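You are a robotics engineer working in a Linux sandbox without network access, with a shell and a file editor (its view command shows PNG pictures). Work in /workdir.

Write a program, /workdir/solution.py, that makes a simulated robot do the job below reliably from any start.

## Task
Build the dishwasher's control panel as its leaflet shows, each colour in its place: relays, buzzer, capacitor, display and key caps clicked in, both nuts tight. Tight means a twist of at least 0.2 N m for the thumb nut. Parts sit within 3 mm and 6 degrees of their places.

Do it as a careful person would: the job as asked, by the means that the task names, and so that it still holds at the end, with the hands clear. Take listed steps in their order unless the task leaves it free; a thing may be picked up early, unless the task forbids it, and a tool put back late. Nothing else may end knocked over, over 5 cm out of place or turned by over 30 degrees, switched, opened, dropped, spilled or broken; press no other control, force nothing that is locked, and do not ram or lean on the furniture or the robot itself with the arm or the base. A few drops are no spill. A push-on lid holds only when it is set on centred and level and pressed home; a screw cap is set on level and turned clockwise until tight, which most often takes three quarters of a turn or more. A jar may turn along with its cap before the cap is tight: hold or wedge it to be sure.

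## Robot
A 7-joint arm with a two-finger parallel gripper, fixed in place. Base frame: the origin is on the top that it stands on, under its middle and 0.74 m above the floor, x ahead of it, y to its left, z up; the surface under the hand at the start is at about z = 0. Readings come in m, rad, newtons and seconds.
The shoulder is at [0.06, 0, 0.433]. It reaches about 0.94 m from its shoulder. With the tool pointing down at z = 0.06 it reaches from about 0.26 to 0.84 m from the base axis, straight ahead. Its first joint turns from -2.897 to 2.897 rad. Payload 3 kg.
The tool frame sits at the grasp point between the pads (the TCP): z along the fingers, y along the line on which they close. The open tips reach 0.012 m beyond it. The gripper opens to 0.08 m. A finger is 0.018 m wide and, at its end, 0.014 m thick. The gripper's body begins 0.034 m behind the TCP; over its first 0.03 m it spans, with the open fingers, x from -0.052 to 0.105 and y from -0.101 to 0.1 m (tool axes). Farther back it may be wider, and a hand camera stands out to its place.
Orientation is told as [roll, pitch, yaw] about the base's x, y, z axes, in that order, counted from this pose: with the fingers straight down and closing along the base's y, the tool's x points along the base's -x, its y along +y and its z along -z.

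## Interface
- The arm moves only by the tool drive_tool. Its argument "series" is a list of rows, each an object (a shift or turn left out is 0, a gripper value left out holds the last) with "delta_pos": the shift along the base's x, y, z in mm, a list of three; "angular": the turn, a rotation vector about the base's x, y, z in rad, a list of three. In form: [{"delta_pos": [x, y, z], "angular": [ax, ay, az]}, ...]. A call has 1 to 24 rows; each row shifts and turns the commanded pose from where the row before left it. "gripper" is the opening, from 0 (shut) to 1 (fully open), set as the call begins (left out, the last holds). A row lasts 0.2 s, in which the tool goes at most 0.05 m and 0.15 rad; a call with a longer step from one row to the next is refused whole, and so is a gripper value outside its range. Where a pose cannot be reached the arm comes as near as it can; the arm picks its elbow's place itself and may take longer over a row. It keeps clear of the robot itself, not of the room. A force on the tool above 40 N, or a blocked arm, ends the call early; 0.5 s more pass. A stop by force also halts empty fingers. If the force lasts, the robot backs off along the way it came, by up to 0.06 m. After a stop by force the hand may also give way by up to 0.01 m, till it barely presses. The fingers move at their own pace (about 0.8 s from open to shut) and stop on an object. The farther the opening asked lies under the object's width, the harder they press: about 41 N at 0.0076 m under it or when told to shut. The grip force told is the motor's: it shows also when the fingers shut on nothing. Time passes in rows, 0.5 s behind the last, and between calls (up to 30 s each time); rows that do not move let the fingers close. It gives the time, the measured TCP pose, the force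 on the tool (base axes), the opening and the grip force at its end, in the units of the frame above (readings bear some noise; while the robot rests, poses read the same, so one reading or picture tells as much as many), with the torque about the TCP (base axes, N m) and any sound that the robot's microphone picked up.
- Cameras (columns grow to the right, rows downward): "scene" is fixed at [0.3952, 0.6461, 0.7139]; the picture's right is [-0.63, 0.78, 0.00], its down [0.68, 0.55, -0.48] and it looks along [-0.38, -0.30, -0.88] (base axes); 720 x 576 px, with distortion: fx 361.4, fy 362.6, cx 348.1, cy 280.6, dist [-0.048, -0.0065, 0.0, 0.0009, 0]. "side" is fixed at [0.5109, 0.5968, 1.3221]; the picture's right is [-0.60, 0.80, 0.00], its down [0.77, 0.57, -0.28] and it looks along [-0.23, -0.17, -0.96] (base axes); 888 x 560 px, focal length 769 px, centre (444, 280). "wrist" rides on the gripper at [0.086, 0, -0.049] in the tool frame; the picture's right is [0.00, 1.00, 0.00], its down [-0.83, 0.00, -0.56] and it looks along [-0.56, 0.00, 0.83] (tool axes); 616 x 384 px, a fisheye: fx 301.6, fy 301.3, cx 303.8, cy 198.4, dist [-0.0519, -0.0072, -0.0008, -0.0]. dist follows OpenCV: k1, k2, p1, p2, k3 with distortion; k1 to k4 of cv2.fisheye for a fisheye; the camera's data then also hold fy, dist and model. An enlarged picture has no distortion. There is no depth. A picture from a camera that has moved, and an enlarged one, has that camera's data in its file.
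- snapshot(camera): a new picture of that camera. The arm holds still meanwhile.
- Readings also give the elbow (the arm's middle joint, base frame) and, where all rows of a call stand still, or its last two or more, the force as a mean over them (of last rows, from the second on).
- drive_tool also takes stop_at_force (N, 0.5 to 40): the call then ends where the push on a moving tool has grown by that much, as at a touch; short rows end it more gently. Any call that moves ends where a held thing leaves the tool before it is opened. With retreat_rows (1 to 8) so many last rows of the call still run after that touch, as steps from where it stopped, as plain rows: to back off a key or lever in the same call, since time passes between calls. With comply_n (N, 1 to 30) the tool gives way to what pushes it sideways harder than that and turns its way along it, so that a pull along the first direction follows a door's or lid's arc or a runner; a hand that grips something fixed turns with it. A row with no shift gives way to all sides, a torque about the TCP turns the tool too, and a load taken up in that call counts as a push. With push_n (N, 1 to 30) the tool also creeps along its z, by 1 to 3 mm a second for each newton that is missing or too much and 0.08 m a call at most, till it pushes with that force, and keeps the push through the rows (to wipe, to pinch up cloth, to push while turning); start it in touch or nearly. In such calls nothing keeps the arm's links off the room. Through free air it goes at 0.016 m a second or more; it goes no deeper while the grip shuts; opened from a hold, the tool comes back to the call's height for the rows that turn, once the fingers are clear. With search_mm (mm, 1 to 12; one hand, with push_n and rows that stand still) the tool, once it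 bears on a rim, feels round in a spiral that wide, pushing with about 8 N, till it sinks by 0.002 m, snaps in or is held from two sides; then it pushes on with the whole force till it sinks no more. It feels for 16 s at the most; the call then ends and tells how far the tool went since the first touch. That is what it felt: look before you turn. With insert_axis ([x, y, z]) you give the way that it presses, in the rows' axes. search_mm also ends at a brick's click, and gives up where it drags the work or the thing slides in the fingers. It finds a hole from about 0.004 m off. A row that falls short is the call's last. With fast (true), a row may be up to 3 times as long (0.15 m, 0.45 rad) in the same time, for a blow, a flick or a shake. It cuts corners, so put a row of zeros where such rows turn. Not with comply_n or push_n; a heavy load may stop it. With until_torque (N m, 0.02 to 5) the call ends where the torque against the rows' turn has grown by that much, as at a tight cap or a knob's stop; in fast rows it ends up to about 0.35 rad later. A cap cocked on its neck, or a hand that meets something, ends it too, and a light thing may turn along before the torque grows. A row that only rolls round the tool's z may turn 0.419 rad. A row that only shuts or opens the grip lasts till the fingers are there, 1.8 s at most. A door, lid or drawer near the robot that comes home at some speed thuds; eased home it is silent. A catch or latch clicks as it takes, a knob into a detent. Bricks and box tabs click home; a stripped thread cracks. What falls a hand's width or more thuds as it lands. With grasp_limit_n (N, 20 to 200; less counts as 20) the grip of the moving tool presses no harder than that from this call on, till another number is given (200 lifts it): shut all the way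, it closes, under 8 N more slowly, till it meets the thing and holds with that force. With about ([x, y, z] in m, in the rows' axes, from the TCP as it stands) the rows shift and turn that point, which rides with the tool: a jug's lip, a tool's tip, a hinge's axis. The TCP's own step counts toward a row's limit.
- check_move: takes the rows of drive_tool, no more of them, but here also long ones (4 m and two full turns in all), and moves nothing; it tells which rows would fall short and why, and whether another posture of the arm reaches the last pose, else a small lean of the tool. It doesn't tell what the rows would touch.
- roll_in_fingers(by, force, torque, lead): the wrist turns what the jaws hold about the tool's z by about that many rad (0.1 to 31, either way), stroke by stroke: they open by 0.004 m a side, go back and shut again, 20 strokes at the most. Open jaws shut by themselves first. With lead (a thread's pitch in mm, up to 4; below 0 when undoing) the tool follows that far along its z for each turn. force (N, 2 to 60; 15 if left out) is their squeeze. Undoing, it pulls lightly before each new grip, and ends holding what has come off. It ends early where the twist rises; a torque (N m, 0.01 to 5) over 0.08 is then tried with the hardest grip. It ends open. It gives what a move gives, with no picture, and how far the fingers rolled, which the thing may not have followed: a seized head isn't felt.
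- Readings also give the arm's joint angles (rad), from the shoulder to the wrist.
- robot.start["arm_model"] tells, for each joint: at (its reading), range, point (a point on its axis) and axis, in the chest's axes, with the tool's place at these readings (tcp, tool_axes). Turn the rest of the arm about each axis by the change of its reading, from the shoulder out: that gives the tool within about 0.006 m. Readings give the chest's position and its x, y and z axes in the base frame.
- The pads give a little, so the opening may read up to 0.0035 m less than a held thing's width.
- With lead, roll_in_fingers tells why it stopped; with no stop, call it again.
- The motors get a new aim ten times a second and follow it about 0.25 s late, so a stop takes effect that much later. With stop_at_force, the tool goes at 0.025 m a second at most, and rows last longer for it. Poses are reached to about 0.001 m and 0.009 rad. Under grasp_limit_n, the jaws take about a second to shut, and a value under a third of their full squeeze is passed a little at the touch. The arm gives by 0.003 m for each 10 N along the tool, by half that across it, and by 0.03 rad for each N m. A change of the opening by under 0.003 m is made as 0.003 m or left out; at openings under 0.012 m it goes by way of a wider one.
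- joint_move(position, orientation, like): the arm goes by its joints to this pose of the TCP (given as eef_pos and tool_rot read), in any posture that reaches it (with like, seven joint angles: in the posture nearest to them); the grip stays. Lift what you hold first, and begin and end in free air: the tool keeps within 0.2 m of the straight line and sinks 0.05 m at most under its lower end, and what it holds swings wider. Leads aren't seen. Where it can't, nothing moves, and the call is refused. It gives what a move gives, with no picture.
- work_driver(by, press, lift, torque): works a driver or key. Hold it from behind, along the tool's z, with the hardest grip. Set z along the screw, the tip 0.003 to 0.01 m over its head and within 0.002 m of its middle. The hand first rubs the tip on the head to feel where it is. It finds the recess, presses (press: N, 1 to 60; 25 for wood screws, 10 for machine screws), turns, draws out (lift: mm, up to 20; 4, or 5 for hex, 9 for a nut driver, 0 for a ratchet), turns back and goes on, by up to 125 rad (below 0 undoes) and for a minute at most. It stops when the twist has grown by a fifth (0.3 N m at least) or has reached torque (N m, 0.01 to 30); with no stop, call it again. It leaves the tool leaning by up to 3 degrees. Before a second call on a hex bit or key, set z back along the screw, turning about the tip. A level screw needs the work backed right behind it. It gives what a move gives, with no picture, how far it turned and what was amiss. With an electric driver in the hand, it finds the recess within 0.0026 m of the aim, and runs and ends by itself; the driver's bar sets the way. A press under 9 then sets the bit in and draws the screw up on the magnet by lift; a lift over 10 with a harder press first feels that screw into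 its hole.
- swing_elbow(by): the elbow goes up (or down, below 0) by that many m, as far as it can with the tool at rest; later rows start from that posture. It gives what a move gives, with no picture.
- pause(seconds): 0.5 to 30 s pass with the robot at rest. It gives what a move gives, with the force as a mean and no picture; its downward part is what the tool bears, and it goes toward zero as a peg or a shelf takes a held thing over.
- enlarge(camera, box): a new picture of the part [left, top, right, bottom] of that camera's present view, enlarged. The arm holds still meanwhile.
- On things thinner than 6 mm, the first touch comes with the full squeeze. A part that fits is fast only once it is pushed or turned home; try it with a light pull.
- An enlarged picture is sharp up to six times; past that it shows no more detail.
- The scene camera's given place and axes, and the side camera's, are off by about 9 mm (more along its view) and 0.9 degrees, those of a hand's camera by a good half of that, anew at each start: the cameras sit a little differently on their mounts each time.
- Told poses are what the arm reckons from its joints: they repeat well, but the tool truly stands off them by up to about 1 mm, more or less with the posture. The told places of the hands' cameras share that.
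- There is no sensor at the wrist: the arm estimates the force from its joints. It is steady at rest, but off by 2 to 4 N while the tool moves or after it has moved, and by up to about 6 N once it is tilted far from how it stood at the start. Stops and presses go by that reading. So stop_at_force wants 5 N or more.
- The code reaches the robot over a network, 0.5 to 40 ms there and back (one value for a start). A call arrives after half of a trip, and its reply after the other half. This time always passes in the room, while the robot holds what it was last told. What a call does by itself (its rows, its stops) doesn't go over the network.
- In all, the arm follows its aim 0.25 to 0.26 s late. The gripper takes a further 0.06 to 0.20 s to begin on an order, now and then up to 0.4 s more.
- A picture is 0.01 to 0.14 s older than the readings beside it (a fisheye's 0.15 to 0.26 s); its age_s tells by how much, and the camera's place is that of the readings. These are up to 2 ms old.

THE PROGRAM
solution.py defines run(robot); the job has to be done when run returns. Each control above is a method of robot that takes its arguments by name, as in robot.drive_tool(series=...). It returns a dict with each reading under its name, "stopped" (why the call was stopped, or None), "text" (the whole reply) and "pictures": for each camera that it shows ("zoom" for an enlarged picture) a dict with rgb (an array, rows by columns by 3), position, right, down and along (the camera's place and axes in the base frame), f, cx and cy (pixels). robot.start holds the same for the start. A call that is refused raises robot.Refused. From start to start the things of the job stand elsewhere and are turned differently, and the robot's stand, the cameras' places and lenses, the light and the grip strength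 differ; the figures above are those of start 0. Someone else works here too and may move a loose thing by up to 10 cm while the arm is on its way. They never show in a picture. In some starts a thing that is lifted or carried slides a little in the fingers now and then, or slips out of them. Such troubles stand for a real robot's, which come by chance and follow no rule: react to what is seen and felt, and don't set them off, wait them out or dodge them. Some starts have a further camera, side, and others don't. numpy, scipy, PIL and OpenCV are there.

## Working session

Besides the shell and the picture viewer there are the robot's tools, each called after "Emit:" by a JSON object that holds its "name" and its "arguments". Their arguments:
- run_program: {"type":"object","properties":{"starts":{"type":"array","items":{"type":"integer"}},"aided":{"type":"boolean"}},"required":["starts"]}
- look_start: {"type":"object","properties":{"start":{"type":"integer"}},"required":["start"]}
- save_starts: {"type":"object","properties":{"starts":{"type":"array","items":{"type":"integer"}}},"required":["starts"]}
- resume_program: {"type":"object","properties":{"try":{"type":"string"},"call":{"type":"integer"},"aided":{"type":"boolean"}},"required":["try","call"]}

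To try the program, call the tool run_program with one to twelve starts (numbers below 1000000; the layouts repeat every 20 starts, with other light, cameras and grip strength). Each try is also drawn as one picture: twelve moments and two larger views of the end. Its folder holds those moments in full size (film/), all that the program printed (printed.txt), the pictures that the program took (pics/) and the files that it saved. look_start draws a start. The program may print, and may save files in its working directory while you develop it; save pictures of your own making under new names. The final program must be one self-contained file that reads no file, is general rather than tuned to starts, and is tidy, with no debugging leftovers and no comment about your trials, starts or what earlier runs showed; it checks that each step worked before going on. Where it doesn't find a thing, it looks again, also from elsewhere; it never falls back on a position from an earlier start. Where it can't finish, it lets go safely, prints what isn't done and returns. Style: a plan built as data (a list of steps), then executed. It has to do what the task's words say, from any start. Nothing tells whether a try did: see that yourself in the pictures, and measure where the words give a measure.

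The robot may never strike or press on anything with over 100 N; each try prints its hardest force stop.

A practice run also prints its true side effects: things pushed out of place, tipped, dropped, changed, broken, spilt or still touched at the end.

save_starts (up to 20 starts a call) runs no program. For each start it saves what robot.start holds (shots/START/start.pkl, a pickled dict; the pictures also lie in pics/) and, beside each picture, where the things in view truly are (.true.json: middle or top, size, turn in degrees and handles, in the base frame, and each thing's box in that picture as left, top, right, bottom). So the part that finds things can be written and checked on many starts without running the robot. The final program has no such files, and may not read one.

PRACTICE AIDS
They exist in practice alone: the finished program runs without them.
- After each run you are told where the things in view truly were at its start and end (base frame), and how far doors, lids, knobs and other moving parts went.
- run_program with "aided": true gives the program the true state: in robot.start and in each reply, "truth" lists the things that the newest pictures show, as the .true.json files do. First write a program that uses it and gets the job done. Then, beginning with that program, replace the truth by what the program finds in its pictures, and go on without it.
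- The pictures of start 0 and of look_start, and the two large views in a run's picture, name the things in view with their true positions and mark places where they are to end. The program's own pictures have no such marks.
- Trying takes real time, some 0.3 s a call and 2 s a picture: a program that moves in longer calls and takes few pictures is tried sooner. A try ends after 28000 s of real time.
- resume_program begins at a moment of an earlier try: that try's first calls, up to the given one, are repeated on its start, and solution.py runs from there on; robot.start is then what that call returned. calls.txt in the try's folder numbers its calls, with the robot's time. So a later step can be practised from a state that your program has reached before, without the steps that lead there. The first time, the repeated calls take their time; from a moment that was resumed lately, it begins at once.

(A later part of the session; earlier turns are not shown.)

```bash
cd /workdir && cat src/a_geom.py src/b_kin.py src/c_route.py src/d_arm.py
```

```text
"""Builds the dishwasher's control panel with the hand camera as the only eye.

The job is the list PLAN. Each step finds its part, plans grips and arm postures against a box
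model of the table, does the work by feel and checks the result before the next step begins.
"""
import itertools
import operator
from dataclasses import dataclass

import cv2
import numpy as np
from scipy.ndimage import (binary_closing, binary_dilation, binary_fill_holes, binary_opening, find_objects,
                           gaussian_filter, label)
from scipy.spatial.transform import Rotation

MM = 0.001
DEG = np.pi / 180
X, Y, Z = 0, 1, 2
UP = np.array([0.0, 0.0, 1.0])


class Trouble(Exception):
    """An attempt went wrong in a way that another attempt may get round."""


class Blocked(Trouble):
    """The arm does not get to a pose."""


# ---------------------------------------------------------------- poses and boxes

def shift(x=0.0, y=0.0, z=0.0):
    x, y, z = np.broadcast_arrays(x, y, z)
    pose = np.zeros(x.shape + (4, 4)) + np.eye(4)
    pose[..., 0, 3], pose[..., 1, 3], pose[..., 2, 3] = x, y, z
    return pose


def turn(axis, angle):
    pose = np.zeros(np.shape(angle) + (4, 4)) + np.eye(4)
    i, j = (axis + 1) % 3, (axis + 2) % 3
    pose[..., i, i] = pose[..., j, j] = np.cos(angle)
    pose[..., j, i], pose[..., i, j] = np.sin(angle), -np.sin(angle)
    return pose


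def nudge(six):
    """The pose made of a shift and a rotation vector."""
    pose = np.eye(4)
    pose[:3, 3], pose[:3, :3] = six[:3], cv2.Rodrigues(np.array(six[3:], float))[0]
    return pose


def between(a, b):
    """Shift and rotation vector, in base axes, that lead from pose a to pose b."""
    return b[:3, 3] - a[:3, 3], Rotation.from_matrix(b[:3, :3] @ a[:3, :3].T).as_rotvec()


def blend(a, b, shares):
    step, spin = between(a, b)
    poses = shift(*(a[:3, 3] + np.outer(shares, step)).T)
    poses[:, :3, :3] = Rotation.from_rotvec(np.outer(shares, spin)).as_matrix() @ a[:3, :3]
    return poses


def carry(pose, points):
    return points @ np.swapaxes(pose[..., :3, :3], -1, -2) + pose[..., None, :3, 3]


def heading(pose, axis=X):
    return np.arctan2(pose[..., 1, axis], pose[..., 0, axis])


def wrap(angle, period=2 * np.pi):
    return (angle + period / 2) % period - period / 2


def norm(vectors):
    return np.linalg.norm(vectors, axis=-1)


inverse = np.linalg.inv
first = operator.itemgetter(0)
DOWN = turn(Y, np.pi)
CORNERS = np.array(list(itertools.product((-1.0, 1.0), repeat=3)))


@dataclass
class Boxes:
    poses: np.ndarray
    halves: np.ndarray

    @staticmethod
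    def spanning(*spans):
        """Boxes from (x0, x1, y0, y1, z0, z1) in mm."""
        spans = np.reshape(spans, (-1, 3, 2)) * MM
        return Boxes(shift(*spans.mean(2).T), abs(spans[..., 1] - spans[..., 0]) / 2)

    def __add__(self, other):
        return Boxes(np.concatenate([self.poses, other.poses]), np.concatenate([self.halves, other.halves]))

    def __getitem__(self, which):
        return Boxes(self.poses[which], self.halves[which])

    def at(self, pose):
        return Boxes(pose @ self.poses, self.halves)

    def grown(self, margin):
        return Boxes(self.poses, self.halves + margin)

    def corners(self):
        return carry(self.poses, CORNERS * self.halves[:, None])

    def distance(self, points):
        """Signed distance from each point to each box."""
        x, y, z = (abs(points @ axis.T - (axis * self.poses[:, :3, 3]).sum(1)) - half
                   for axis, half in zip(np.moveaxis(self.poses[:, :3, :3], 2, 0), self.halves.T))
        outside = np.sqrt(sum(np.maximum(v, 0) ** 2 for v in (x, y, z)))
        return outside + np.minimum(np.maximum(np.maximum(x, y), z), 0)

    def hide(self, points, eye, skin=0.6 * MM):
        """Which of the points cannot be seen from the eye."""
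        rotations = self.poses[:, :3, :3]
        start = np.einsum('nbi,bij->nbj', points[:, None] - self.poses[:, :3, 3], rotations)
        way = np.einsum('ni,bij->nbj', eye - points, rotations) + 1e-12
        low, high = (skin - self.halves - start) / way, (self.halves - skin - start) / way
        enter, leave = np.minimum(low, high).max(2), np.maximum(low, high).min(2)
        return ((leave > enter) & (leave > 0) & (enter < 1)).any(1)

    def clearance(self, poses, others, enough=0.03):
        """For each pose of these boxes the least gap to the others, by separating axes."""
        placed = poses[:, None] @ self.poses
        gaps = np.full(len(poses), enough)
        near = others.distance(placed[..., :3, 3]) < norm(self.halves)[:, None] + enough
        n, a, b = np.nonzero(near)
        back = np.swapaxes(placed[n, a, :3, :3], 1, 2)
        r = back @ others.poses[b, :3, :3]
        t = np.einsum('nij,nj->ni', back, others.poses[b, :3, 3] - placed[n, a, :3, 3])
        ha, hb, s = self.halves[a], others.halves[b], abs(r)
        u, v = [1, 2, 0], [2, 0, 1]
        edges = (abs(t[:, v, None] * r[:, u] - t[:, u, None] * r[:, v]) - ha[:, u, None] * s[:, v]
                 - ha[:, v, None] * s[:, u] - hb[:, None, u] * s[:, :, v] - hb[:, None, v] * s[:, :, u])
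        length = np.sqrt(np.maximum(1 - r ** 2, 1e-6))
        gap = np.max([(abs(t) - ha - np.einsum('nij,nj->ni', s, hb)).max(1),
                      (abs(np.einsum('ni,nij->nj', t, r)) - hb - np.einsum('ni,nij->nj', ha, s)).max(1),
                      np.where(length > 0.01, edges / length, -1).max((1, 2))], 0)
        np.minimum.at(gaps, n, gap)
        return gaps


NOTHING = Boxes.spanning()


# ---------------------------------------------------------------- the robot's body

SHOULDER = np.array([0.06, 0.0, 0.433])
UPPER_ARM = np.array([0.0825, 0.0, 0.316])
FOREARM = np.array([-0.0825, 0.0, 0.384])
WRIST = np.array([-0.088, 0.0, 0.207])
JOINT_RANGE = np.array([[-2.862, 2.862], [-1.727, 1.727], [-2.862, 2.862], [0.105, 3.036],
                        [-2.862, 2.862], [-0.575, 3.124], [-3.647, 2.076]])


def link_poses(q):
    """Poses of the upper arm, the forearm, the wrist and the tool at the joint angles q."""
    q = np.moveaxis(q, -1, 0)
    upper = shift(*SHOULDER) @ turn(Z, q[0]) @ turn(Y, q[1]) @ turn(Z, q[2])
    fore = upper @ shift(*UPPER_ARM) @ turn(Y, q[3]) @ shift(*FOREARM) @ turn(Z, q[4])
    wrist = fore @ turn(Y, q[5])
    return upper, fore, wrist, wrist @ shift(*WRIST) @ turn(Z, q[6])


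def tool_pose(q):
    return link_poses(q)[3]


def joint_room(q):
    return np.minimum(q - JOINT_RANGE[:, 0], JOINT_RANGE[:, 1] - q)


def outward(point):
    return np.r_[point[:2] - SHOULDER[:2], 0] / norm(point[:2] - SHOULDER[:2])


def within_reach(tools):
    """Which of the tool poses the stretched arm gets to."""
    x, y, z = np.moveaxis(carry(inverse(tools), SHOULDER[None])[..., 0, :], -1, 0)
    return np.hypot(np.hypot(x, y) - abs(WRIST[X]), z + WRIST[Z]) < norm(UPPER_ARM) + norm(FOREARM) - 0.004


def postures_for(tool, spacing=4 * DEG):
    """All sets of joint angles that put the tool at this pose, sampled along the last joint."""
    q7 = np.arange(*JOINT_RANGE[6], spacing)
    wrist = tool @ turn(Z, -q7) @ shift(*-WRIST)
    span = wrist[:, :3, 3] - SHOULDER
    a, b = norm(UPPER_ARM), norm(FOREARM)
    bend = (norm(span) ** 2 - a * a - b * b) / (2 * a * b)
    q4 = (np.arctan2(UPPER_ARM[X], UPPER_ARM[Z]) - np.arctan2(FOREARM[X], FOREARM[Z])
          + np.arccos(bend.clip(-1, 1)))
    u = turn(Y, -q4)[:, :3, :3] @ UPPER_ARM + FOREARM
    w = np.einsum('nij,ni->nj', wrist[:, :3, :3], span)
    sine = -w[:, Y] / (u[:, X] + 1e-12)
    good = (abs(bend) < 1) & (abs(sine) < 1)
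    q7, wrist, q4, u, w, first = (v[good] for v in (q7, wrist, q4, u, w, np.arcsin(sine.clip(-1, 1))))
    found = []
    for q5 in (first, wrap(np.pi - first)):
        q6 = wrap(np.arctan2(u[:, X] * np.cos(q5), u[:, Z]) - np.arctan2(w[:, X], w[:, Z]))
        r = wrist @ turn(Y, -q6) @ turn(Z, -q5) @ turn(Y, -q4)
        for s in (1, -1):
            found.append(np.c_[np.arctan2(s * r[:, 1, 2], s * r[:, 0, 2]), s * np.arccos(r[:, 2, 2].clip(-1, 1)),
                               np.arctan2(s * r[:, 2, 1], -s * r[:, 2, 0]), q4, q5, q6, q7])
    found = np.concatenate(found)
    return found[joint_room(found).min(1) > 0]


def column(x, y, radius, z0, z1):
    """An upright cylinder as four crossed boxes; sizes in mm."""
    slat = Boxes.spanning((-radius, radius, -0.42 * radius, 0.42 * radius, z0, z1))
    return sum((slat.at(shift(x * MM, y * MM) @ turn(Z, k * np.pi / 4)) for k in range(4)), NOTHING)


STAND = (Boxes.spanning((-200, 146, -129, 213, 73, 100), (-95, 80, -95, 95, 100, 125), (-95, 60, -60, 60, 100, 200))
         + column(0, 0, 110, 0, 73) + column(60, 0, 89, 100, 200) + column(60, 0, 60, 200, 380)
         + column(-164, 169, 32, 100, 1200))
ARM_BALLS = [np.array(balls) * MM for balls in (
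    [(0, 0, 150, 58), (10, 0, 220, 60), (60, 50, 290, 60), (82, 60, 316, 60), (82, -60, 316, 60)],
    [(0, -30, -340, 60), (0, 0, -280, 60), (0, 0, -220, 58), (0, 55, -180, 42), (0, 85, -130, 30),
     (0, 90, -80, 32), (0, 75, 0, 55)],
    [(0, 0, 0, 55), (-88, 0, -42, 48), (-88, 0, 10, 50), (-88, 0, 60, 48)])]
HUB_BALLS = np.array([(0, 70, 0, 60), (0, -70, 0, 60), (0, 0, 0, 58), (0, -30, -70, 58)]) * MM
PALM = (Boxes.spanning((-21, 21, -102, 102, -42, -34), (-26, 26, -102, 102, -60, -42), (-32, 32, -103, 103, -112, -60),
                       (-52, -21, -19, 19, -84, -42), (26, 90, -12, 12, -98, -62), (-80, -40, -25, 25, -140, -110))
        + Boxes.spanning((-15, 15, -21, 21, -15, 16)).at(shift(0.0977, 0, -0.0645) @ turn(Y, -0.597)))
TIP = 12 * MM


def hand(opening):
    half = opening / 2 / MM
    finger = Boxes.spanning((-9, 9, half, half + 14, -8, 12), (-10, 10, half + 2, half + 20, -20, -8),
                            (-10.5, 10.5, half + 4, half + 26, -34, -20))
    return finger + finger.at(turn(Z, np.pi)) + PALM


def arm_clearance(q, obstacles):
    """For each posture the least gap between the arm's links and the obstacles or the shoulder."""
    centres = np.concatenate([carry(pose, balls[:, :3]) for pose, balls in zip(link_poses(q), ARM_BALLS)], 1)
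    radii = np.concatenate(ARM_BALLS)[:, 3]
    hub = carry(shift(*SHOULDER) @ turn(Z, q[:, 0]), HUB_BALLS[:, :3])
    to_hub = norm(centres[:, -8:, None] - hub[:, None]) - radii[-8:, None] - HUB_BALLS[:, 3]
    return np.minimum((obstacles.distance(centres).min(2) - radii).min(1), to_hub.min((1, 2)))


# ---------------------------------------------------------------- postures and routes

JOINT_WEIGHTS = np.array([1.0, 1.0, 1.0, 1.0, 0.7, 0.6, 0.3])
LINK_GAP = 4 * MM
TABLE = Boxes.spanning((-2000, 2000, -2000, 2000, -100, 0))


def posture_costs(q, obstacles, near):
    """Low for postures with the elbow up, room in each joint and air round the links."""
    upper = link_poses(q)[0]
    elbow = carry(upper, UPPER_ARM[None])[:, 0] - SHOULDER
    gap = arm_clearance(q, obstacles[obstacles.corners()[..., Z].max(1) > 0.07] + TABLE)
    cost = ((np.maximum(1 - joint_room(q) / 0.25, 0) ** 2).sum(1) * 3 + 4 * abs(upper[:, Z, Y]) ** 2
            + 3 * np.maximum(1 - gap / 0.04, 0) ** 2 + 4 * np.maximum(0.15 - elbow[:, Z], 0)
            + 0.25 * norm((q - near) * JOINT_WEIGHTS) + 0.3 * abs(q[:, 2]))
    return np.where((gap > LINK_GAP) & (joint_room(q).min(1) > 0.025) & (q[:, 1] > -1.0), cost, np.inf)


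def follow(q, tool):
    """The posture that the arm comes to when its tool goes straight from posture q to this pose."""
    start = tool_pose(q)
    way, spin = between(start, tool)
    count = int(max(norm(way) / 0.03, norm(spin) / 0.2)) + 1
    for goal in [*blend(start, tool, np.arange(1, count + 1) / count), tool, tool]:
        poses = tool_pose(np.vstack([q, q + 1e-5 * np.eye(7)]))
        spins = poses[1:, :3, :3] @ poses[0, :3, :3].T
        jacobian = np.c_[poses[1:, :3, 3] - poses[0, :3, 3], spins[:, [2, 0, 1], [1, 2, 0]]].T / 1e-5
        weights = np.clip(joint_room(q) / 0.2, 0.1, 1)
        q = q + weights * np.linalg.lstsq(jacobian * weights, np.concatenate(between(poses[0], goal)), 1e-3)[0]
    reached = norm(np.concatenate(between(tool_pose(q), tool))) < 5e-4
    return q if reached and joint_room(q).min() > 0.015 else None


def best_posture(poses, obstacles, near):
    """Cost and postures for a run of tool poses that the arm can go through, or None."""
    q = postures_for(poses[0])
    if not len(q):
        return None
    costs = posture_costs(q, obstacles, near)
    for _ in range(3):
        k = np.argmin(costs)
        if np.isinf(costs[k]):
            break
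        run = [q[k]]
        while run[-1] is not None and len(run) < len(poses):
            run.append(follow(run[-1], poses[len(run)]))
        if run[-1] is not None:
            cost = posture_costs(np.array(run), obstacles, near).max()
            if np.isfinite(cost):
                return cost, run
        costs[norm(q - q[k]) < 0.7] = np.inf
    return None


def route(start, goal, body, obstacles, margin=0.015):
    """Postures to go through, so that the links and the body on the tool keep clear."""
    obstacles = obstacles + TABLE
    ends = body.clearance(tool_pose(np.array([start, goal])), obstacles)
    link_ends = arm_clearance(np.array([start, goal]), obstacles)

    def free(a, b):
        q = np.linspace(a, b, int(norm((b - a) * JOINT_WEIGHTS) / 0.025) + 3)
        away = np.array([norm((q - end) * JOINT_WEIGHTS) for end in (start, goal)])
        wanted = np.minimum((ends[:, None] - 1.5 * MM + 0.03 * away).min(0), margin)
        return ((body.clearance(tool_pose(q), obstacles) >= wanted).all()
                and arm_clearance(q[::2], obstacles).min() >= min(link_ends.min() - 2 * MM, margin))

    def stray(q, wild):
        """A posture near q: with the tool higher and farther out, or, if wild, anywhere."""
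        if wild:
            return np.clip(q + chance.normal(size=7) * 0.2 / JOINT_WEIGHTS, *(JOINT_RANGE + [0.05, -0.05]).T)
        tool = tool_pose(q)
        way = chance.uniform(-0.03, 0.09) * outward(tool[:3, 3]) + chance.uniform(-0.02, (0.02, 0.02, 0.12))
        return follow(q, shift(*way) @ tool)

    def shortened(path):
        if len(path) == 1:
            return []
        leap = next((k for k in range(len(path) - 1, 1, -1) if free(path[0], path[k])), 1)
        return [path[leap]] + shortened(path[leap:])

    if free(start, goal):
        return [goal]
    most = tool_pose(np.array([start, goal]))[:, Z, 2:].max(0) + 0.2
    chance, trees = np.random.default_rng(0), ([[start]], [[goal]])
    for attempt in range(1500):
        own, other = trees[attempt % 2], trees[1 - attempt % 2]
        path = own[chance.integers(len(own))]
        q = stray(path[-1], attempt > 60 and attempt % 3 > 0)
        if q is not None and (tool_pose(q)[Z, 2:] < most).all() and free(path[-1], q):
            own.append(path + [q])
            for rest in sorted(other, key=lambda rest: norm((rest[-1] - q) * JOINT_WEIGHTS))[:1] + other[-1:]:
                if free(q, rest[-1]):
                    return shortened((own[-1] + rest[::-1])[::-1 if attempt % 2 else 1])
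    return None


# ---------------------------------------------------------------- moving the arm

def rows_along(poses):
    rows = []
    for a, b in zip(poses, poses[1:]):
        step, spin = between(a, b)
        rows.append({'delta_pos': (step / MM).tolist(), 'angular': spin.tolist()})
    return rows


def rows_between(start, goal, step, spin_step=0.135):
    way, spin = between(start, goal)
    count = int(np.ceil(max(np.clip(norm(way) / step, 1, 24), norm(way) / 0.045, norm(spin) / spin_step)))
    return rows_along(blend(start, goal, np.linspace(0, 1, count + 1)))


def still(count):
    return [{'delta_pos': [0.0, 0.0, 0.0]}] * count


class Arm:
    """The robot's controls in terms of poses, with the commanded pose kept as `aim`."""

    def __init__(self, robot):
        self.robot = robot
        self.snapped = False
        self.read(robot.start)
        self.aim = self.pose

    def read(self, reply):
        roll, pitch, yaw = reply['tool_rot']
        self.pose = shift(*reply['eef_pos']) @ turn(Z, yaw) @ turn(Y, pitch) @ turn(X, roll) @ DOWN
        self.q = np.array(reply['joint angles'])
        self.gap = reply['finger_gap']
        self.force = np.array(reply['ft_force'])
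        self.stopped = reply['stopped'] or ''
        self.snapped |= any(line.startswith('heard') and 'snap' in line for line in reply['text'].splitlines())

    def call(self, control, **arguments):
        try:
            reply = getattr(self.robot, control)(**arguments)
        except self.robot.Refused as refusal:
            raise Blocked(f'{control} was refused: {refusal}') from None
        if 'eef_pos' in reply:
            self.read(reply)
        return reply

    def swing(self, q):
        """Goes by the joints to the posture q, or as far toward it as is granted; tells whether it got there."""
        for share in (1, 0.5, 0.25, 0.12):
            posture = self.q + share * (q - self.q)
            goal = tool_pose(posture)
            angles = Rotation.from_matrix((goal @ DOWN)[:3, :3]).as_euler('xyz')
            try:
                self.call('joint_move', position=goal[:3, 3].tolist(), orientation=angles.tolist(), like=posture.tolist())
            except Blocked:
                note('REFUSED', share, np.round(self.q, 3).tolist(), np.round(q, 3).tolist())
                continue
            self.aim = self.pose if self.stopped else goal
            return share == 1
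        raise Blocked('the arm finds no way')

    def slide(self, goal, step=0.02, spin_step=0.135, **options):
        """Goes straight to the goal; tells whether it went the whole way."""
        self.call('drive_tool', series=rows_between(self.aim, goal, step, spin_step), **options)
        self.aim = self.pose if self.stopped else goal
        return not self.stopped

    def can_slide(self, *goals):
        rows = rows_along([self.aim, *goals])
        return 'fall short' not in self.call('check_move', series=rows)['text']

    def jaws(self, opening):
        self.call('drive_tool', series=still(1), gripper=float(np.clip(opening / 0.08, 0, 1)))
```

```bash
cd /workdir && cat src/e_view.py src/f_things.py
```

```text
# ---------------------------------------------------------------- pictures and outline fitting

COLOUR_BINS = (24, 50, 50)


def camera_pose(picture):
    pose = shift(*picture['position'])
    u, _, vt = np.linalg.svd(np.array([picture['right'], picture['down'], picture['along']]).T)
    pose[:3, :3] = u @ vt
    return pose


def to_pixels(local, picture):
    """Pixel places of points that are given in the camera's axes."""
    flat = local[..., :2] / np.maximum(local[..., 2:], 1e-4)
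    if picture.get('model') == 'fisheye':
        aside = norm(local[..., :2])[..., None] + 1e-12
        angle = np.minimum(np.arctan2(aside, local[..., 2:]), 1.5)
        flat = local[..., :2] / aside * angle * np.polyval([*picture['dist'][::-1], 1], angle ** 2)
    return flat * [picture['f'], picture.get('fy', picture['f'])] + [picture['cx'] - 0.5, picture['cy'] - 0.5]


def sample(image, pixels):
    pixels = pixels.astype(np.float32).clip(-1e4, 1e4)
    return cv2.remap(image, pixels[..., 0], pixels[..., 1], cv2.INTER_LINEAR, borderMode=cv2.BORDER_REPLICATE)


def shades(colours):
    """Brightness, redness and blueness on a log scale."""
    red, green, blue = np.moveaxis(np.log(colours + 6), -1, 0)
    return np.stack([(red + green + blue) / 3, red - green, blue - green], -1)


def colour_bins(colours):
    cells = ((shades(colours) - [1.8, -2, -2]) / [0.16, 0.08, 0.08]).astype(int)
    return np.ravel_multi_index(np.moveaxis(cells, -1, 0), COLOUR_BINS, 'clip')


def colour_counts(colours):
    bins = colour_bins(colours).ravel()
    counts = np.bincount(bins, minlength=np.prod(COLOUR_BINS)) / len(bins)
    return gaussian_filter(counts.reshape(COLOUR_BINS), 0.9, truncate=3).ravel()


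class View:
    """A picture of the hand camera, with the boxes that may hide things in it."""

    def __init__(self, picture, tool, gap, correction):
        self.picture, self.tool, self.gap, self.screens = picture, tool, gap, NOTHING
        self.image = cv2.GaussianBlur(picture['rgb'].astype(np.float32), (0, 0), 0.9)
        self.lens = inverse(tool) @ camera_pose(picture)
        self.correct(correction)

    def correct(self, correction):
        self.camera = self.tool @ correction @ self.lens
        self.eye = self.camera[:3, 3]

    def project(self, points):
        return to_pixels((points - self.eye) @ self.camera[:3, :3], self.picture)

    def within(self, pixels, rim=3):
        size = np.array(self.image.shape[1::-1])
        return ((pixels > rim) & (pixels < size - rim) & (norm(pixels - size / 2) < 0.48 * size[0] * (
            1 if 'model' in self.picture else 2))[..., None]).all(-1)

    def sees(self, points):
        return self.within(self.project(points)) & ~self.screens.hide(points, self.eye, -1.5 * MM)

    def focus(self):
        """The point of the table in the middle of the picture."""
        return self.eye - self.camera[:3, Z] * self.eye[Z] / self.camera[Z, Z]

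    def table_shade(self, table):
        """The table's shade with the brightness that it has in this picture."""
        every = shades(self.image[::8, ::8]).reshape(-1, 3)
        alike = every[(norm(every[:, 1:] - table[1:]) < 0.06) & (abs(every[:, 0] - table[0]) < 0.9), 0]
        return np.r_[np.median(alike) if len(alike) > 200 else table[0], table[1:]]

    def scale(self, point):
        """Pixels for each metre at this point."""
        return self.picture['f'] / max((point - self.eye) @ self.camera[:3, Z], 0.03)


def ring(x, y, radius, z, count=24):
    """Points and tangents on a level circle; sizes in mm."""
    a = np.arange(count) * 2 * np.pi / count
    return np.c_[(x + radius * np.cos(a)) * MM, (y + radius * np.sin(a)) * MM, 0 * a + z * MM,
                 -np.sin(a), np.cos(a), 0 * a]


def frame(x, y, length, width, z, spacing=5):
    """Points and tangents on a level rectangle; sizes in mm."""
    corners = np.array([(x + a * length / 2, y + b * width / 2, z) for a, b in ((-1, -1), (1, -1), (1, 1), (-1, 1))])
    edges = []
    for a, b in zip(corners, np.roll(corners, -1, 0)):
        span = norm(b - a)
        shares = np.linspace(2, span - 2, int(span / spacing) + 2)[:, None] / span
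        edges.append(np.c_[(a + (b - a) * shares) * MM, 0 * shares + (b - a) / span])
    return np.vstack(edges)


@dataclass
class Trace:
    """A shape's outline in one view: body points, their pixels and the normals there."""
    view: View
    points: np.ndarray
    pixels: np.ndarray
    normals: np.ndarray
    offsets: np.ndarray = None
    scores: np.ndarray = None

    def scan(self, image, reach):
        """The image along each normal, averaged a little along the outline."""
        self.offsets = np.arange(-reach, reach + 1.0)
        lines = self.pixels[:, None] + self.normals[:, None] * self.offsets[:, None]
        along = self.normals[:, None, ::-1] * [1.5, -1.5]
        return (sample(image, lines - along) + sample(image, lines) + sample(image, lines + along)) / 3

    def moved(self, pose):
        return ((self.view.project(carry(pose, self.points)) - self.pixels) * self.normals).sum(-1)

    def peaks(self, spread):
        """The offset and the score of the best peak near each point."""
        s = self.scores
        peak = np.pad((s[:, 1:-1] >= s[:, 2:]) & (s[:, 1:-1] > s[:, :-2]), ((0, 0), (1, 1)))
        k = np.argmax(s * peak * np.exp(-0.5 * (self.offsets / spread) ** 2), 1).clip(1, s.shape[1] - 2)
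        i = np.arange(len(s))
        a, b, c = s[i, k - 1], s[i, k], s[i, k + 1]
        return self.offsets[k] + (0.5 * (a - c) / np.minimum(a - 2 * b + c, -1e-6)).clip(-1, 1), b * peak[i, k]


def blur_rows(rows, sigma):
    return cv2.GaussianBlur(rows, (2 * int(3 * sigma) + 3, 1), sigma, borderType=cv2.BORDER_REPLICATE)


@dataclass
class Drawing:
    """A large thing, known in pictures by its edges."""
    boxes: Boxes
    edges: np.ndarray

    def trace(self, view, pose, reach):
        world = carry(pose, self.edges[:, :3])
        seen = view.sees(world) & ~self.boxes.at(pose).hide(world, view.eye)
        if seen.sum() < 8:
            return None
        pixels = view.project(world[seen])
        along = view.project(world[seen] + self.edges[seen, 3:] @ pose[:3, :3].T * 1e-4) - pixels
        trace = Trace(view, self.edges[seen, :3], pixels, along[:, ::-1] * [1, -1] / norm(along)[:, None])
        pixel_reach = reach * view.scale(world[seen].mean(0))
        slope = norm(np.gradient(trace.scan(view.image, int(pixel_reach) + 4), axis=1))
        trace.scores = blur_rows(slope / (slope + 5), max(pixel_reach / 8, 0.6))
        return trace


@dataclass
class Solid:
    """A small convex thing of one colour, known in pictures by its silhouette."""
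    boxes: Boxes
    hull: np.ndarray

    def __post_init__(self):
        chance = np.random.default_rng(0)
        self.inner = 0.85 * np.einsum('nk,nki->ni', chance.dirichlet([0.5] * 3, 400), chance.choice(self.hull, (400, 3)))

    def filling(self, view, pose):
        """The colours seen at points spread through the thing."""
        points = carry(pose, self.inner)
        return sample(view.image, view.project(points)[None])[0, view.sees(points)]

    def trace(self, view, pose, reach):
        pixels = view.project(carry(pose, self.hull)).astype(np.float32)
        order = cv2.convexHull(pixels, returnPoints=False)[:, 0]
        order = np.r_[order, order[0]]
        sides = np.diff(pixels[order], axis=0)
        run = np.r_[0, np.cumsum(norm(sides))]
        marks = np.linspace(0, run[-1], 80, endpoint=False)
        points = np.stack([np.interp(marks, run, v) for v in self.hull[order].T], 1)
        along = sides[np.searchsorted(run, marks, 'right') - 1]
        seen = view.sees(carry(pose, points))
        inside = self.filling(view, pose)
        if seen.sum() < 8 or len(inside) < 20:
            return None
        normals = along[:, ::-1] * [1, -1] / norm(along)[:, None]
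        trace = Trace(view, points[seen], view.project(carry(pose, points[seen])), normals[seen])
        scale = view.scale(pose[:3, 3])
        wide = trace.scan(view.image, int(9 * MM * scale))
        own, other = colour_counts(inside), colour_counts(wide[:, trace.offsets > 1.5 * MM * scale])
        lines = trace.scan(view.image, int(1.5 * reach * scale) + 7)
        likeness = (own / (own + other + 1e-6))[colour_bins(lines)]
        sigma = max(reach * scale / 4, 2.5)
        leaving = np.maximum(-np.gradient(blur_rows(likeness, sigma), axis=1) * sigma * 2.5, 0)
        slope = norm(np.gradient(lines ** 2, axis=1))
        sharp = blur_rows(slope / (slope + 300), sigma / 4) ** 2
        trace.scores = np.sqrt(leaving) * sharp / (sharp.max(1, keepdims=True) + 0.02)
        return trace


def slopes(function, count):
    """The value of a function at zero and its derivatives there."""
    value = function(np.zeros(count))
    return value, np.stack([(function(step) - value) / 1e-5 for step in 1e-5 * np.eye(count)], 1)


def robust_step(misses, jacobian, weights, spread, prior, drift):
    """The change of the unknowns that explains most of the misses and keeps near what was expected."""
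    step = np.zeros(len(prior))
    for width in spread * np.array([2, 1.4, 1, 0.7, 0.5, 0.5]):
        w = weights / (1 + ((misses - jacobian @ step) / width) ** 2)
        step = np.linalg.solve(jacobian.T @ (jacobian * w[:, None]) + np.diag(prior ** -2.0),
                               jacobian.T @ (w * misses) - drift / prior ** 2)
    return step


def fit(shape, views, pose, play, reach, axes=np.eye(4)):
    """Moves a shape till its outline lies on the pictures; gives the pose and how well it matches, 0 to 1.

    play is how far the pose may be off, as shifts along and turns about the given axes.
    """
    play = np.maximum(play, 1e-6)
    pivot = shift(*pose[:3, 3]) @ shift(*-axes[:3, 3]) @ axes
    placed = lambda six: pivot @ nudge(six) @ inverse(pivot) @ pose
    chance = np.random.default_rng(0)
    total, spread = np.zeros(6), play
    finest = max(0.8 * MM, 2 / max(view.scale(pose[:3, 3]) for view in views))
    for stage in [reach, *(r for r in reach * 0.5 ** np.arange(6) if r > finest), finest, finest]:
        traces = [t for t in (shape.trace(view, placed(total), stage) for view in views) if t]
        if not traces:
            return pose, 0.0
        jacobian = slopes(lambda six: np.concatenate([t.moved(placed(total + six)) for t in traces]), 6)[1]
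        pixel_stage = stage * traces[0].view.scale(pose[:3, 3])
        if stage > finest:
            steps = chance.normal(size=(1500, 6)) * spread * chance.choice([0.3, 1.0], (1500, 1))
            moves = np.split(steps @ jacobian.T, np.cumsum([len(t.points) for t in traces]), 1)
            score = sum(t.scores[np.arange(len(t.points)), np.rint(m - t.offsets[0]).astype(int).clip(
                0, len(t.offsets) - 1)].sum(1) for t, m in zip(traces, moves)) / len(jacobian)
            total = total + steps[np.argmax(score - 0.004 * (((total + steps) / play) ** 2).sum(1))]
            spread = spread * 0.6
        else:
            misses, weights = np.concatenate([t.peaks(pixel_stage) for t in traces], 1)
            total = total + robust_step(misses, jacobian, weights, pixel_stage / 2, play, total)
    return placed(total), float(np.mean(np.exp(-(2 * misses / pixel_stage) ** 2) * np.minimum(weights / 0.35, 1)))


# ---------------------------------------------------------------- the things (mm, in the panel's axes)

STUDS = ((-118, -4), (118, 18))
STUD_TOP = 63.5
KEYS = [(-22 + 30 * k, -22) for k in range(5)]
RELAYS = [(-94 + 30 * k, 21) for k in range(3)]


def block(x, y, length, width, z0, z1):
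    return x - length / 2, x + length / 2, y - width / 2, y + width / 2, z0, z1


HOUSING = Drawing(
    Boxes.spanning(block(0, 0, 300, 120, 0, 5.8), *(block(0, s * 48.5, 270, 3, 0, 24) for s in (-1, 1)),
                   *(block(s * 133.5, 0, 3, 100, 0, 24) for s in (-1, 1)),
                   *(block(0, s * 36, 200, 6, 0, 18) for s in (-1, 1)), *(block(*s, 8, 8, 0, STUD_TOP) for s in STUDS)),
    np.vstack([frame(0, 0, 300, 120, 5.8, 8), frame(0, 0, 270, 100, 24, 8), frame(0, 0, 264, 94, 24, 8),
               *(frame(0, s * 36, 200, 6, 18, 10) for s in (-1, 1)),
               *(ring(*s, 3, STUD_TOP, 16) for s in STUDS), *(ring(*s, 8, 18, 16) for s in STUDS)]))
HOUSING_BULK = HOUSING.boxes + Boxes.spanning(block(0, 0, 270, 100, 0, 24))
BOARD_DRAWING = Drawing(
    Boxes.spanning(block(0, 0, 256, 88, 0, 2.5), block(4, 17, 26, 28, 0, 23.7), block(-64, 21, 85, 33, 0, 7.5),
                   block(-72, -22, 55, 27, 0, 8.6), block(46, 21, 27, 27, 0, 7.5), block(83, 21, 19, 19, 0, 9.6),
                   *(block(*key, 14, 12, 0, 14.5) for key in KEYS)),
    np.vstack([frame(0, 0, 256, 88, 2.5, 8), frame(4, 17, 26, 28, 23.7), *(ring(*s, 4.7, 2.5) for s in STUDS),
               *(frame(*key, 14, 12, 14.5) for key in KEYS), ring(46, 21, 11.3, 7.5), ring(46, 21, 13.85, 7.5),
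               ring(83, 21, 7.3, 9.6), ring(83, 21, 9.85, 9.6),
               *(frame(*relay, 20.8 + w, 28.8 + w, 7.5) for relay in RELAYS for w in (0, 4)),
               *(frame(-72, -22, 50.8 + w, 22.8 + w, 8.6) for w in (0, 4))]))
FASCIA_DRAWING = Drawing(
    Boxes.spanning(block(0, 0, 270, 100, 0, 27), block(0, 16, 80, 14, 0, 41)),
    np.vstack([frame(0, 0, 270, 99.6, 27, 8), frame(0, 0, 270, 99.6, 0, 12), frame(0, 15.6, 78.8, 14.2, 41),
               frame(-72, -22.4, 48, 19.2, 27), *(frame(*key, 21.2, 15.6, 27, 4) for key in KEYS),
               *(ring(*s, 4.5, 27) for s in STUDS)]))


def rounded_box(size, edge):
    half = np.array(size) / 2
    tips = np.vstack([np.eye(3), (1 - np.eye(3)) * 0.5 ** 0.5, np.full((1, 3), 3 ** -0.5)])
    hull = (CORNERS[:, None] * (half - edge + edge * tips)).reshape(-1, 3)
    return Solid(Boxes(np.eye(4)[None], half[None] * MM), hull * MM)


def turned(*profile):
    """A solid of revolution from (radius, z) pairs."""
    half = abs(np.array(profile)).max(0)[[0, 0, 1]]
    return Solid(Boxes(np.eye(4)[None], half[None] * MM), np.vstack([ring(0, 0, r, z, 32)[:, :3] for r, z in profile]))


def grid(xs, ys, z):
    return np.array([(x, y, z) for x in xs for y in ys]) * MM


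def upright(pose):
    return abs(pose[Z, Z]) > 0.9


@dataclass(eq=False)
class Kind:
    """A kind of part.

    spins is the number of turns about z at which it fits its seat, ups its axes that may point up when
    it lies, the usual one first, grip the box that the pads may hold, and mark the brighter and the
    darker points that tell how it lies.
    """
    shape: object
    spins: int
    ups: tuple = (Z,)
    grip: Boxes = None
    mark: tuple = None

    def __post_init__(self):
        self.round = self.spins > 2
        self.small = isinstance(self.shape, Solid)
        self.grip = self.grip or self.shape.boxes
        self.points = self.shape.hull if self.small else self.shape.boxes.corners().reshape(-1, 3)
        self.held_points = self.points if self.small else self.grip.corners()[0]
        lies = {X: turn(Y, np.pi / 2), Y: turn(X, np.pi / 2), Z: np.eye(4)}
        self.rests = [self.grounded(lies[up]) for up in self.ups]

    def grounded(self, pose):
        """The pose raised or lowered till the part touches the table."""
        return shift(z=-carry(pose, self.points)[..., Z].min(-1)) @ pose

    def lookalikes(self, pose):
        """The pose, and the one that is rolled onto the next long side or, for a nut, turned over."""
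        along = int(np.argmax(self.shape.boxes.halves[0]))
        if self is NUT:
            return [pose, pose @ turn(X, np.pi)]
        if self.round or abs(pose[Z, along]) > 0.5:
            return [pose]
        rolled = pose @ turn(along, np.pi / 2)
        return [pose, shift(z=(self.grounded(rolled) - self.grounded(pose))[Z, 3]) @ rolled]


def dot(inner, outer, z):
    return ring(0, 0, inner, z, 12)[:, :3], ring(0, 0, outer, z, 12)[:, :3]


def core(z0, z1):
    return Boxes.spanning(block(0, 0, 6, 6, z0, z1))


BOARD = Kind(BOARD_DRAWING, 1, grip=Boxes.spanning(block(4, 17, 26, 28, 2.5, 23.7)))
FASCIA = Kind(FASCIA_DRAWING, 1, grip=Boxes.spanning(block(0, 16, 80, 15, 27, 41)))
RELAY = Kind(rounded_box((20, 28, 21), 1), 2, (Z, X, Y))
KEY_CAP = Kind(rounded_box((20, 16, 28), 1.5), 2, (Y, X, Z))
DISPLAY = Kind(rounded_box((50, 22, 24), 0.3), 1, (Z, Y, X),
               mark=(grid(np.arange(2, 6), (-5.6, 0, 5.6), 12), grid(np.arange(2, 6), (-8.6, 8.6), 12)))
BUZZER = Kind(turned((11, 7.5), (10.5, 8), (11, -7.5), (10.5, -8)), 24, (Z, Y), core(-8, 8), dot(0.7, 6, 8))
CAPACITOR = Kind(turned((5.5, 10.5), (7, 9), (7, -9), (5.5, -10.5)), 24, (Y, Z), core(-9, 9), dot(2.5, 6.4, 10.3))
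NUT = Kind(turned((13.3, 7.5), (13.3, -0.5), (8, -7.5)), 24, (Z, Y), core(-0.5, 7.5))

LEAFLET_SLOPE = turn(X, 54 * DEG)
LEAFLET = Drawing(Boxes.spanning((-210, 210, 0, 327, -150, 0)).at(LEAFLET_SLOPE),
                  frame(0, 163.5, 420, 327, 0, 8) @ np.kron(np.eye(2), LEAFLET_SLOPE[:3, :3].T))
LEAFLET_PLACE = shift(0, 0.234)
WALLS = Boxes.spanning((-1500, 1500, 410, 900, 0, 1500), (-1200, -565, -900, 900, 0, 1500))
OTHER_WORK = Boxes.spanning((580, 1500, -400, 900, 0, 150), (525, 580, -120, 60, 0, 25))
```

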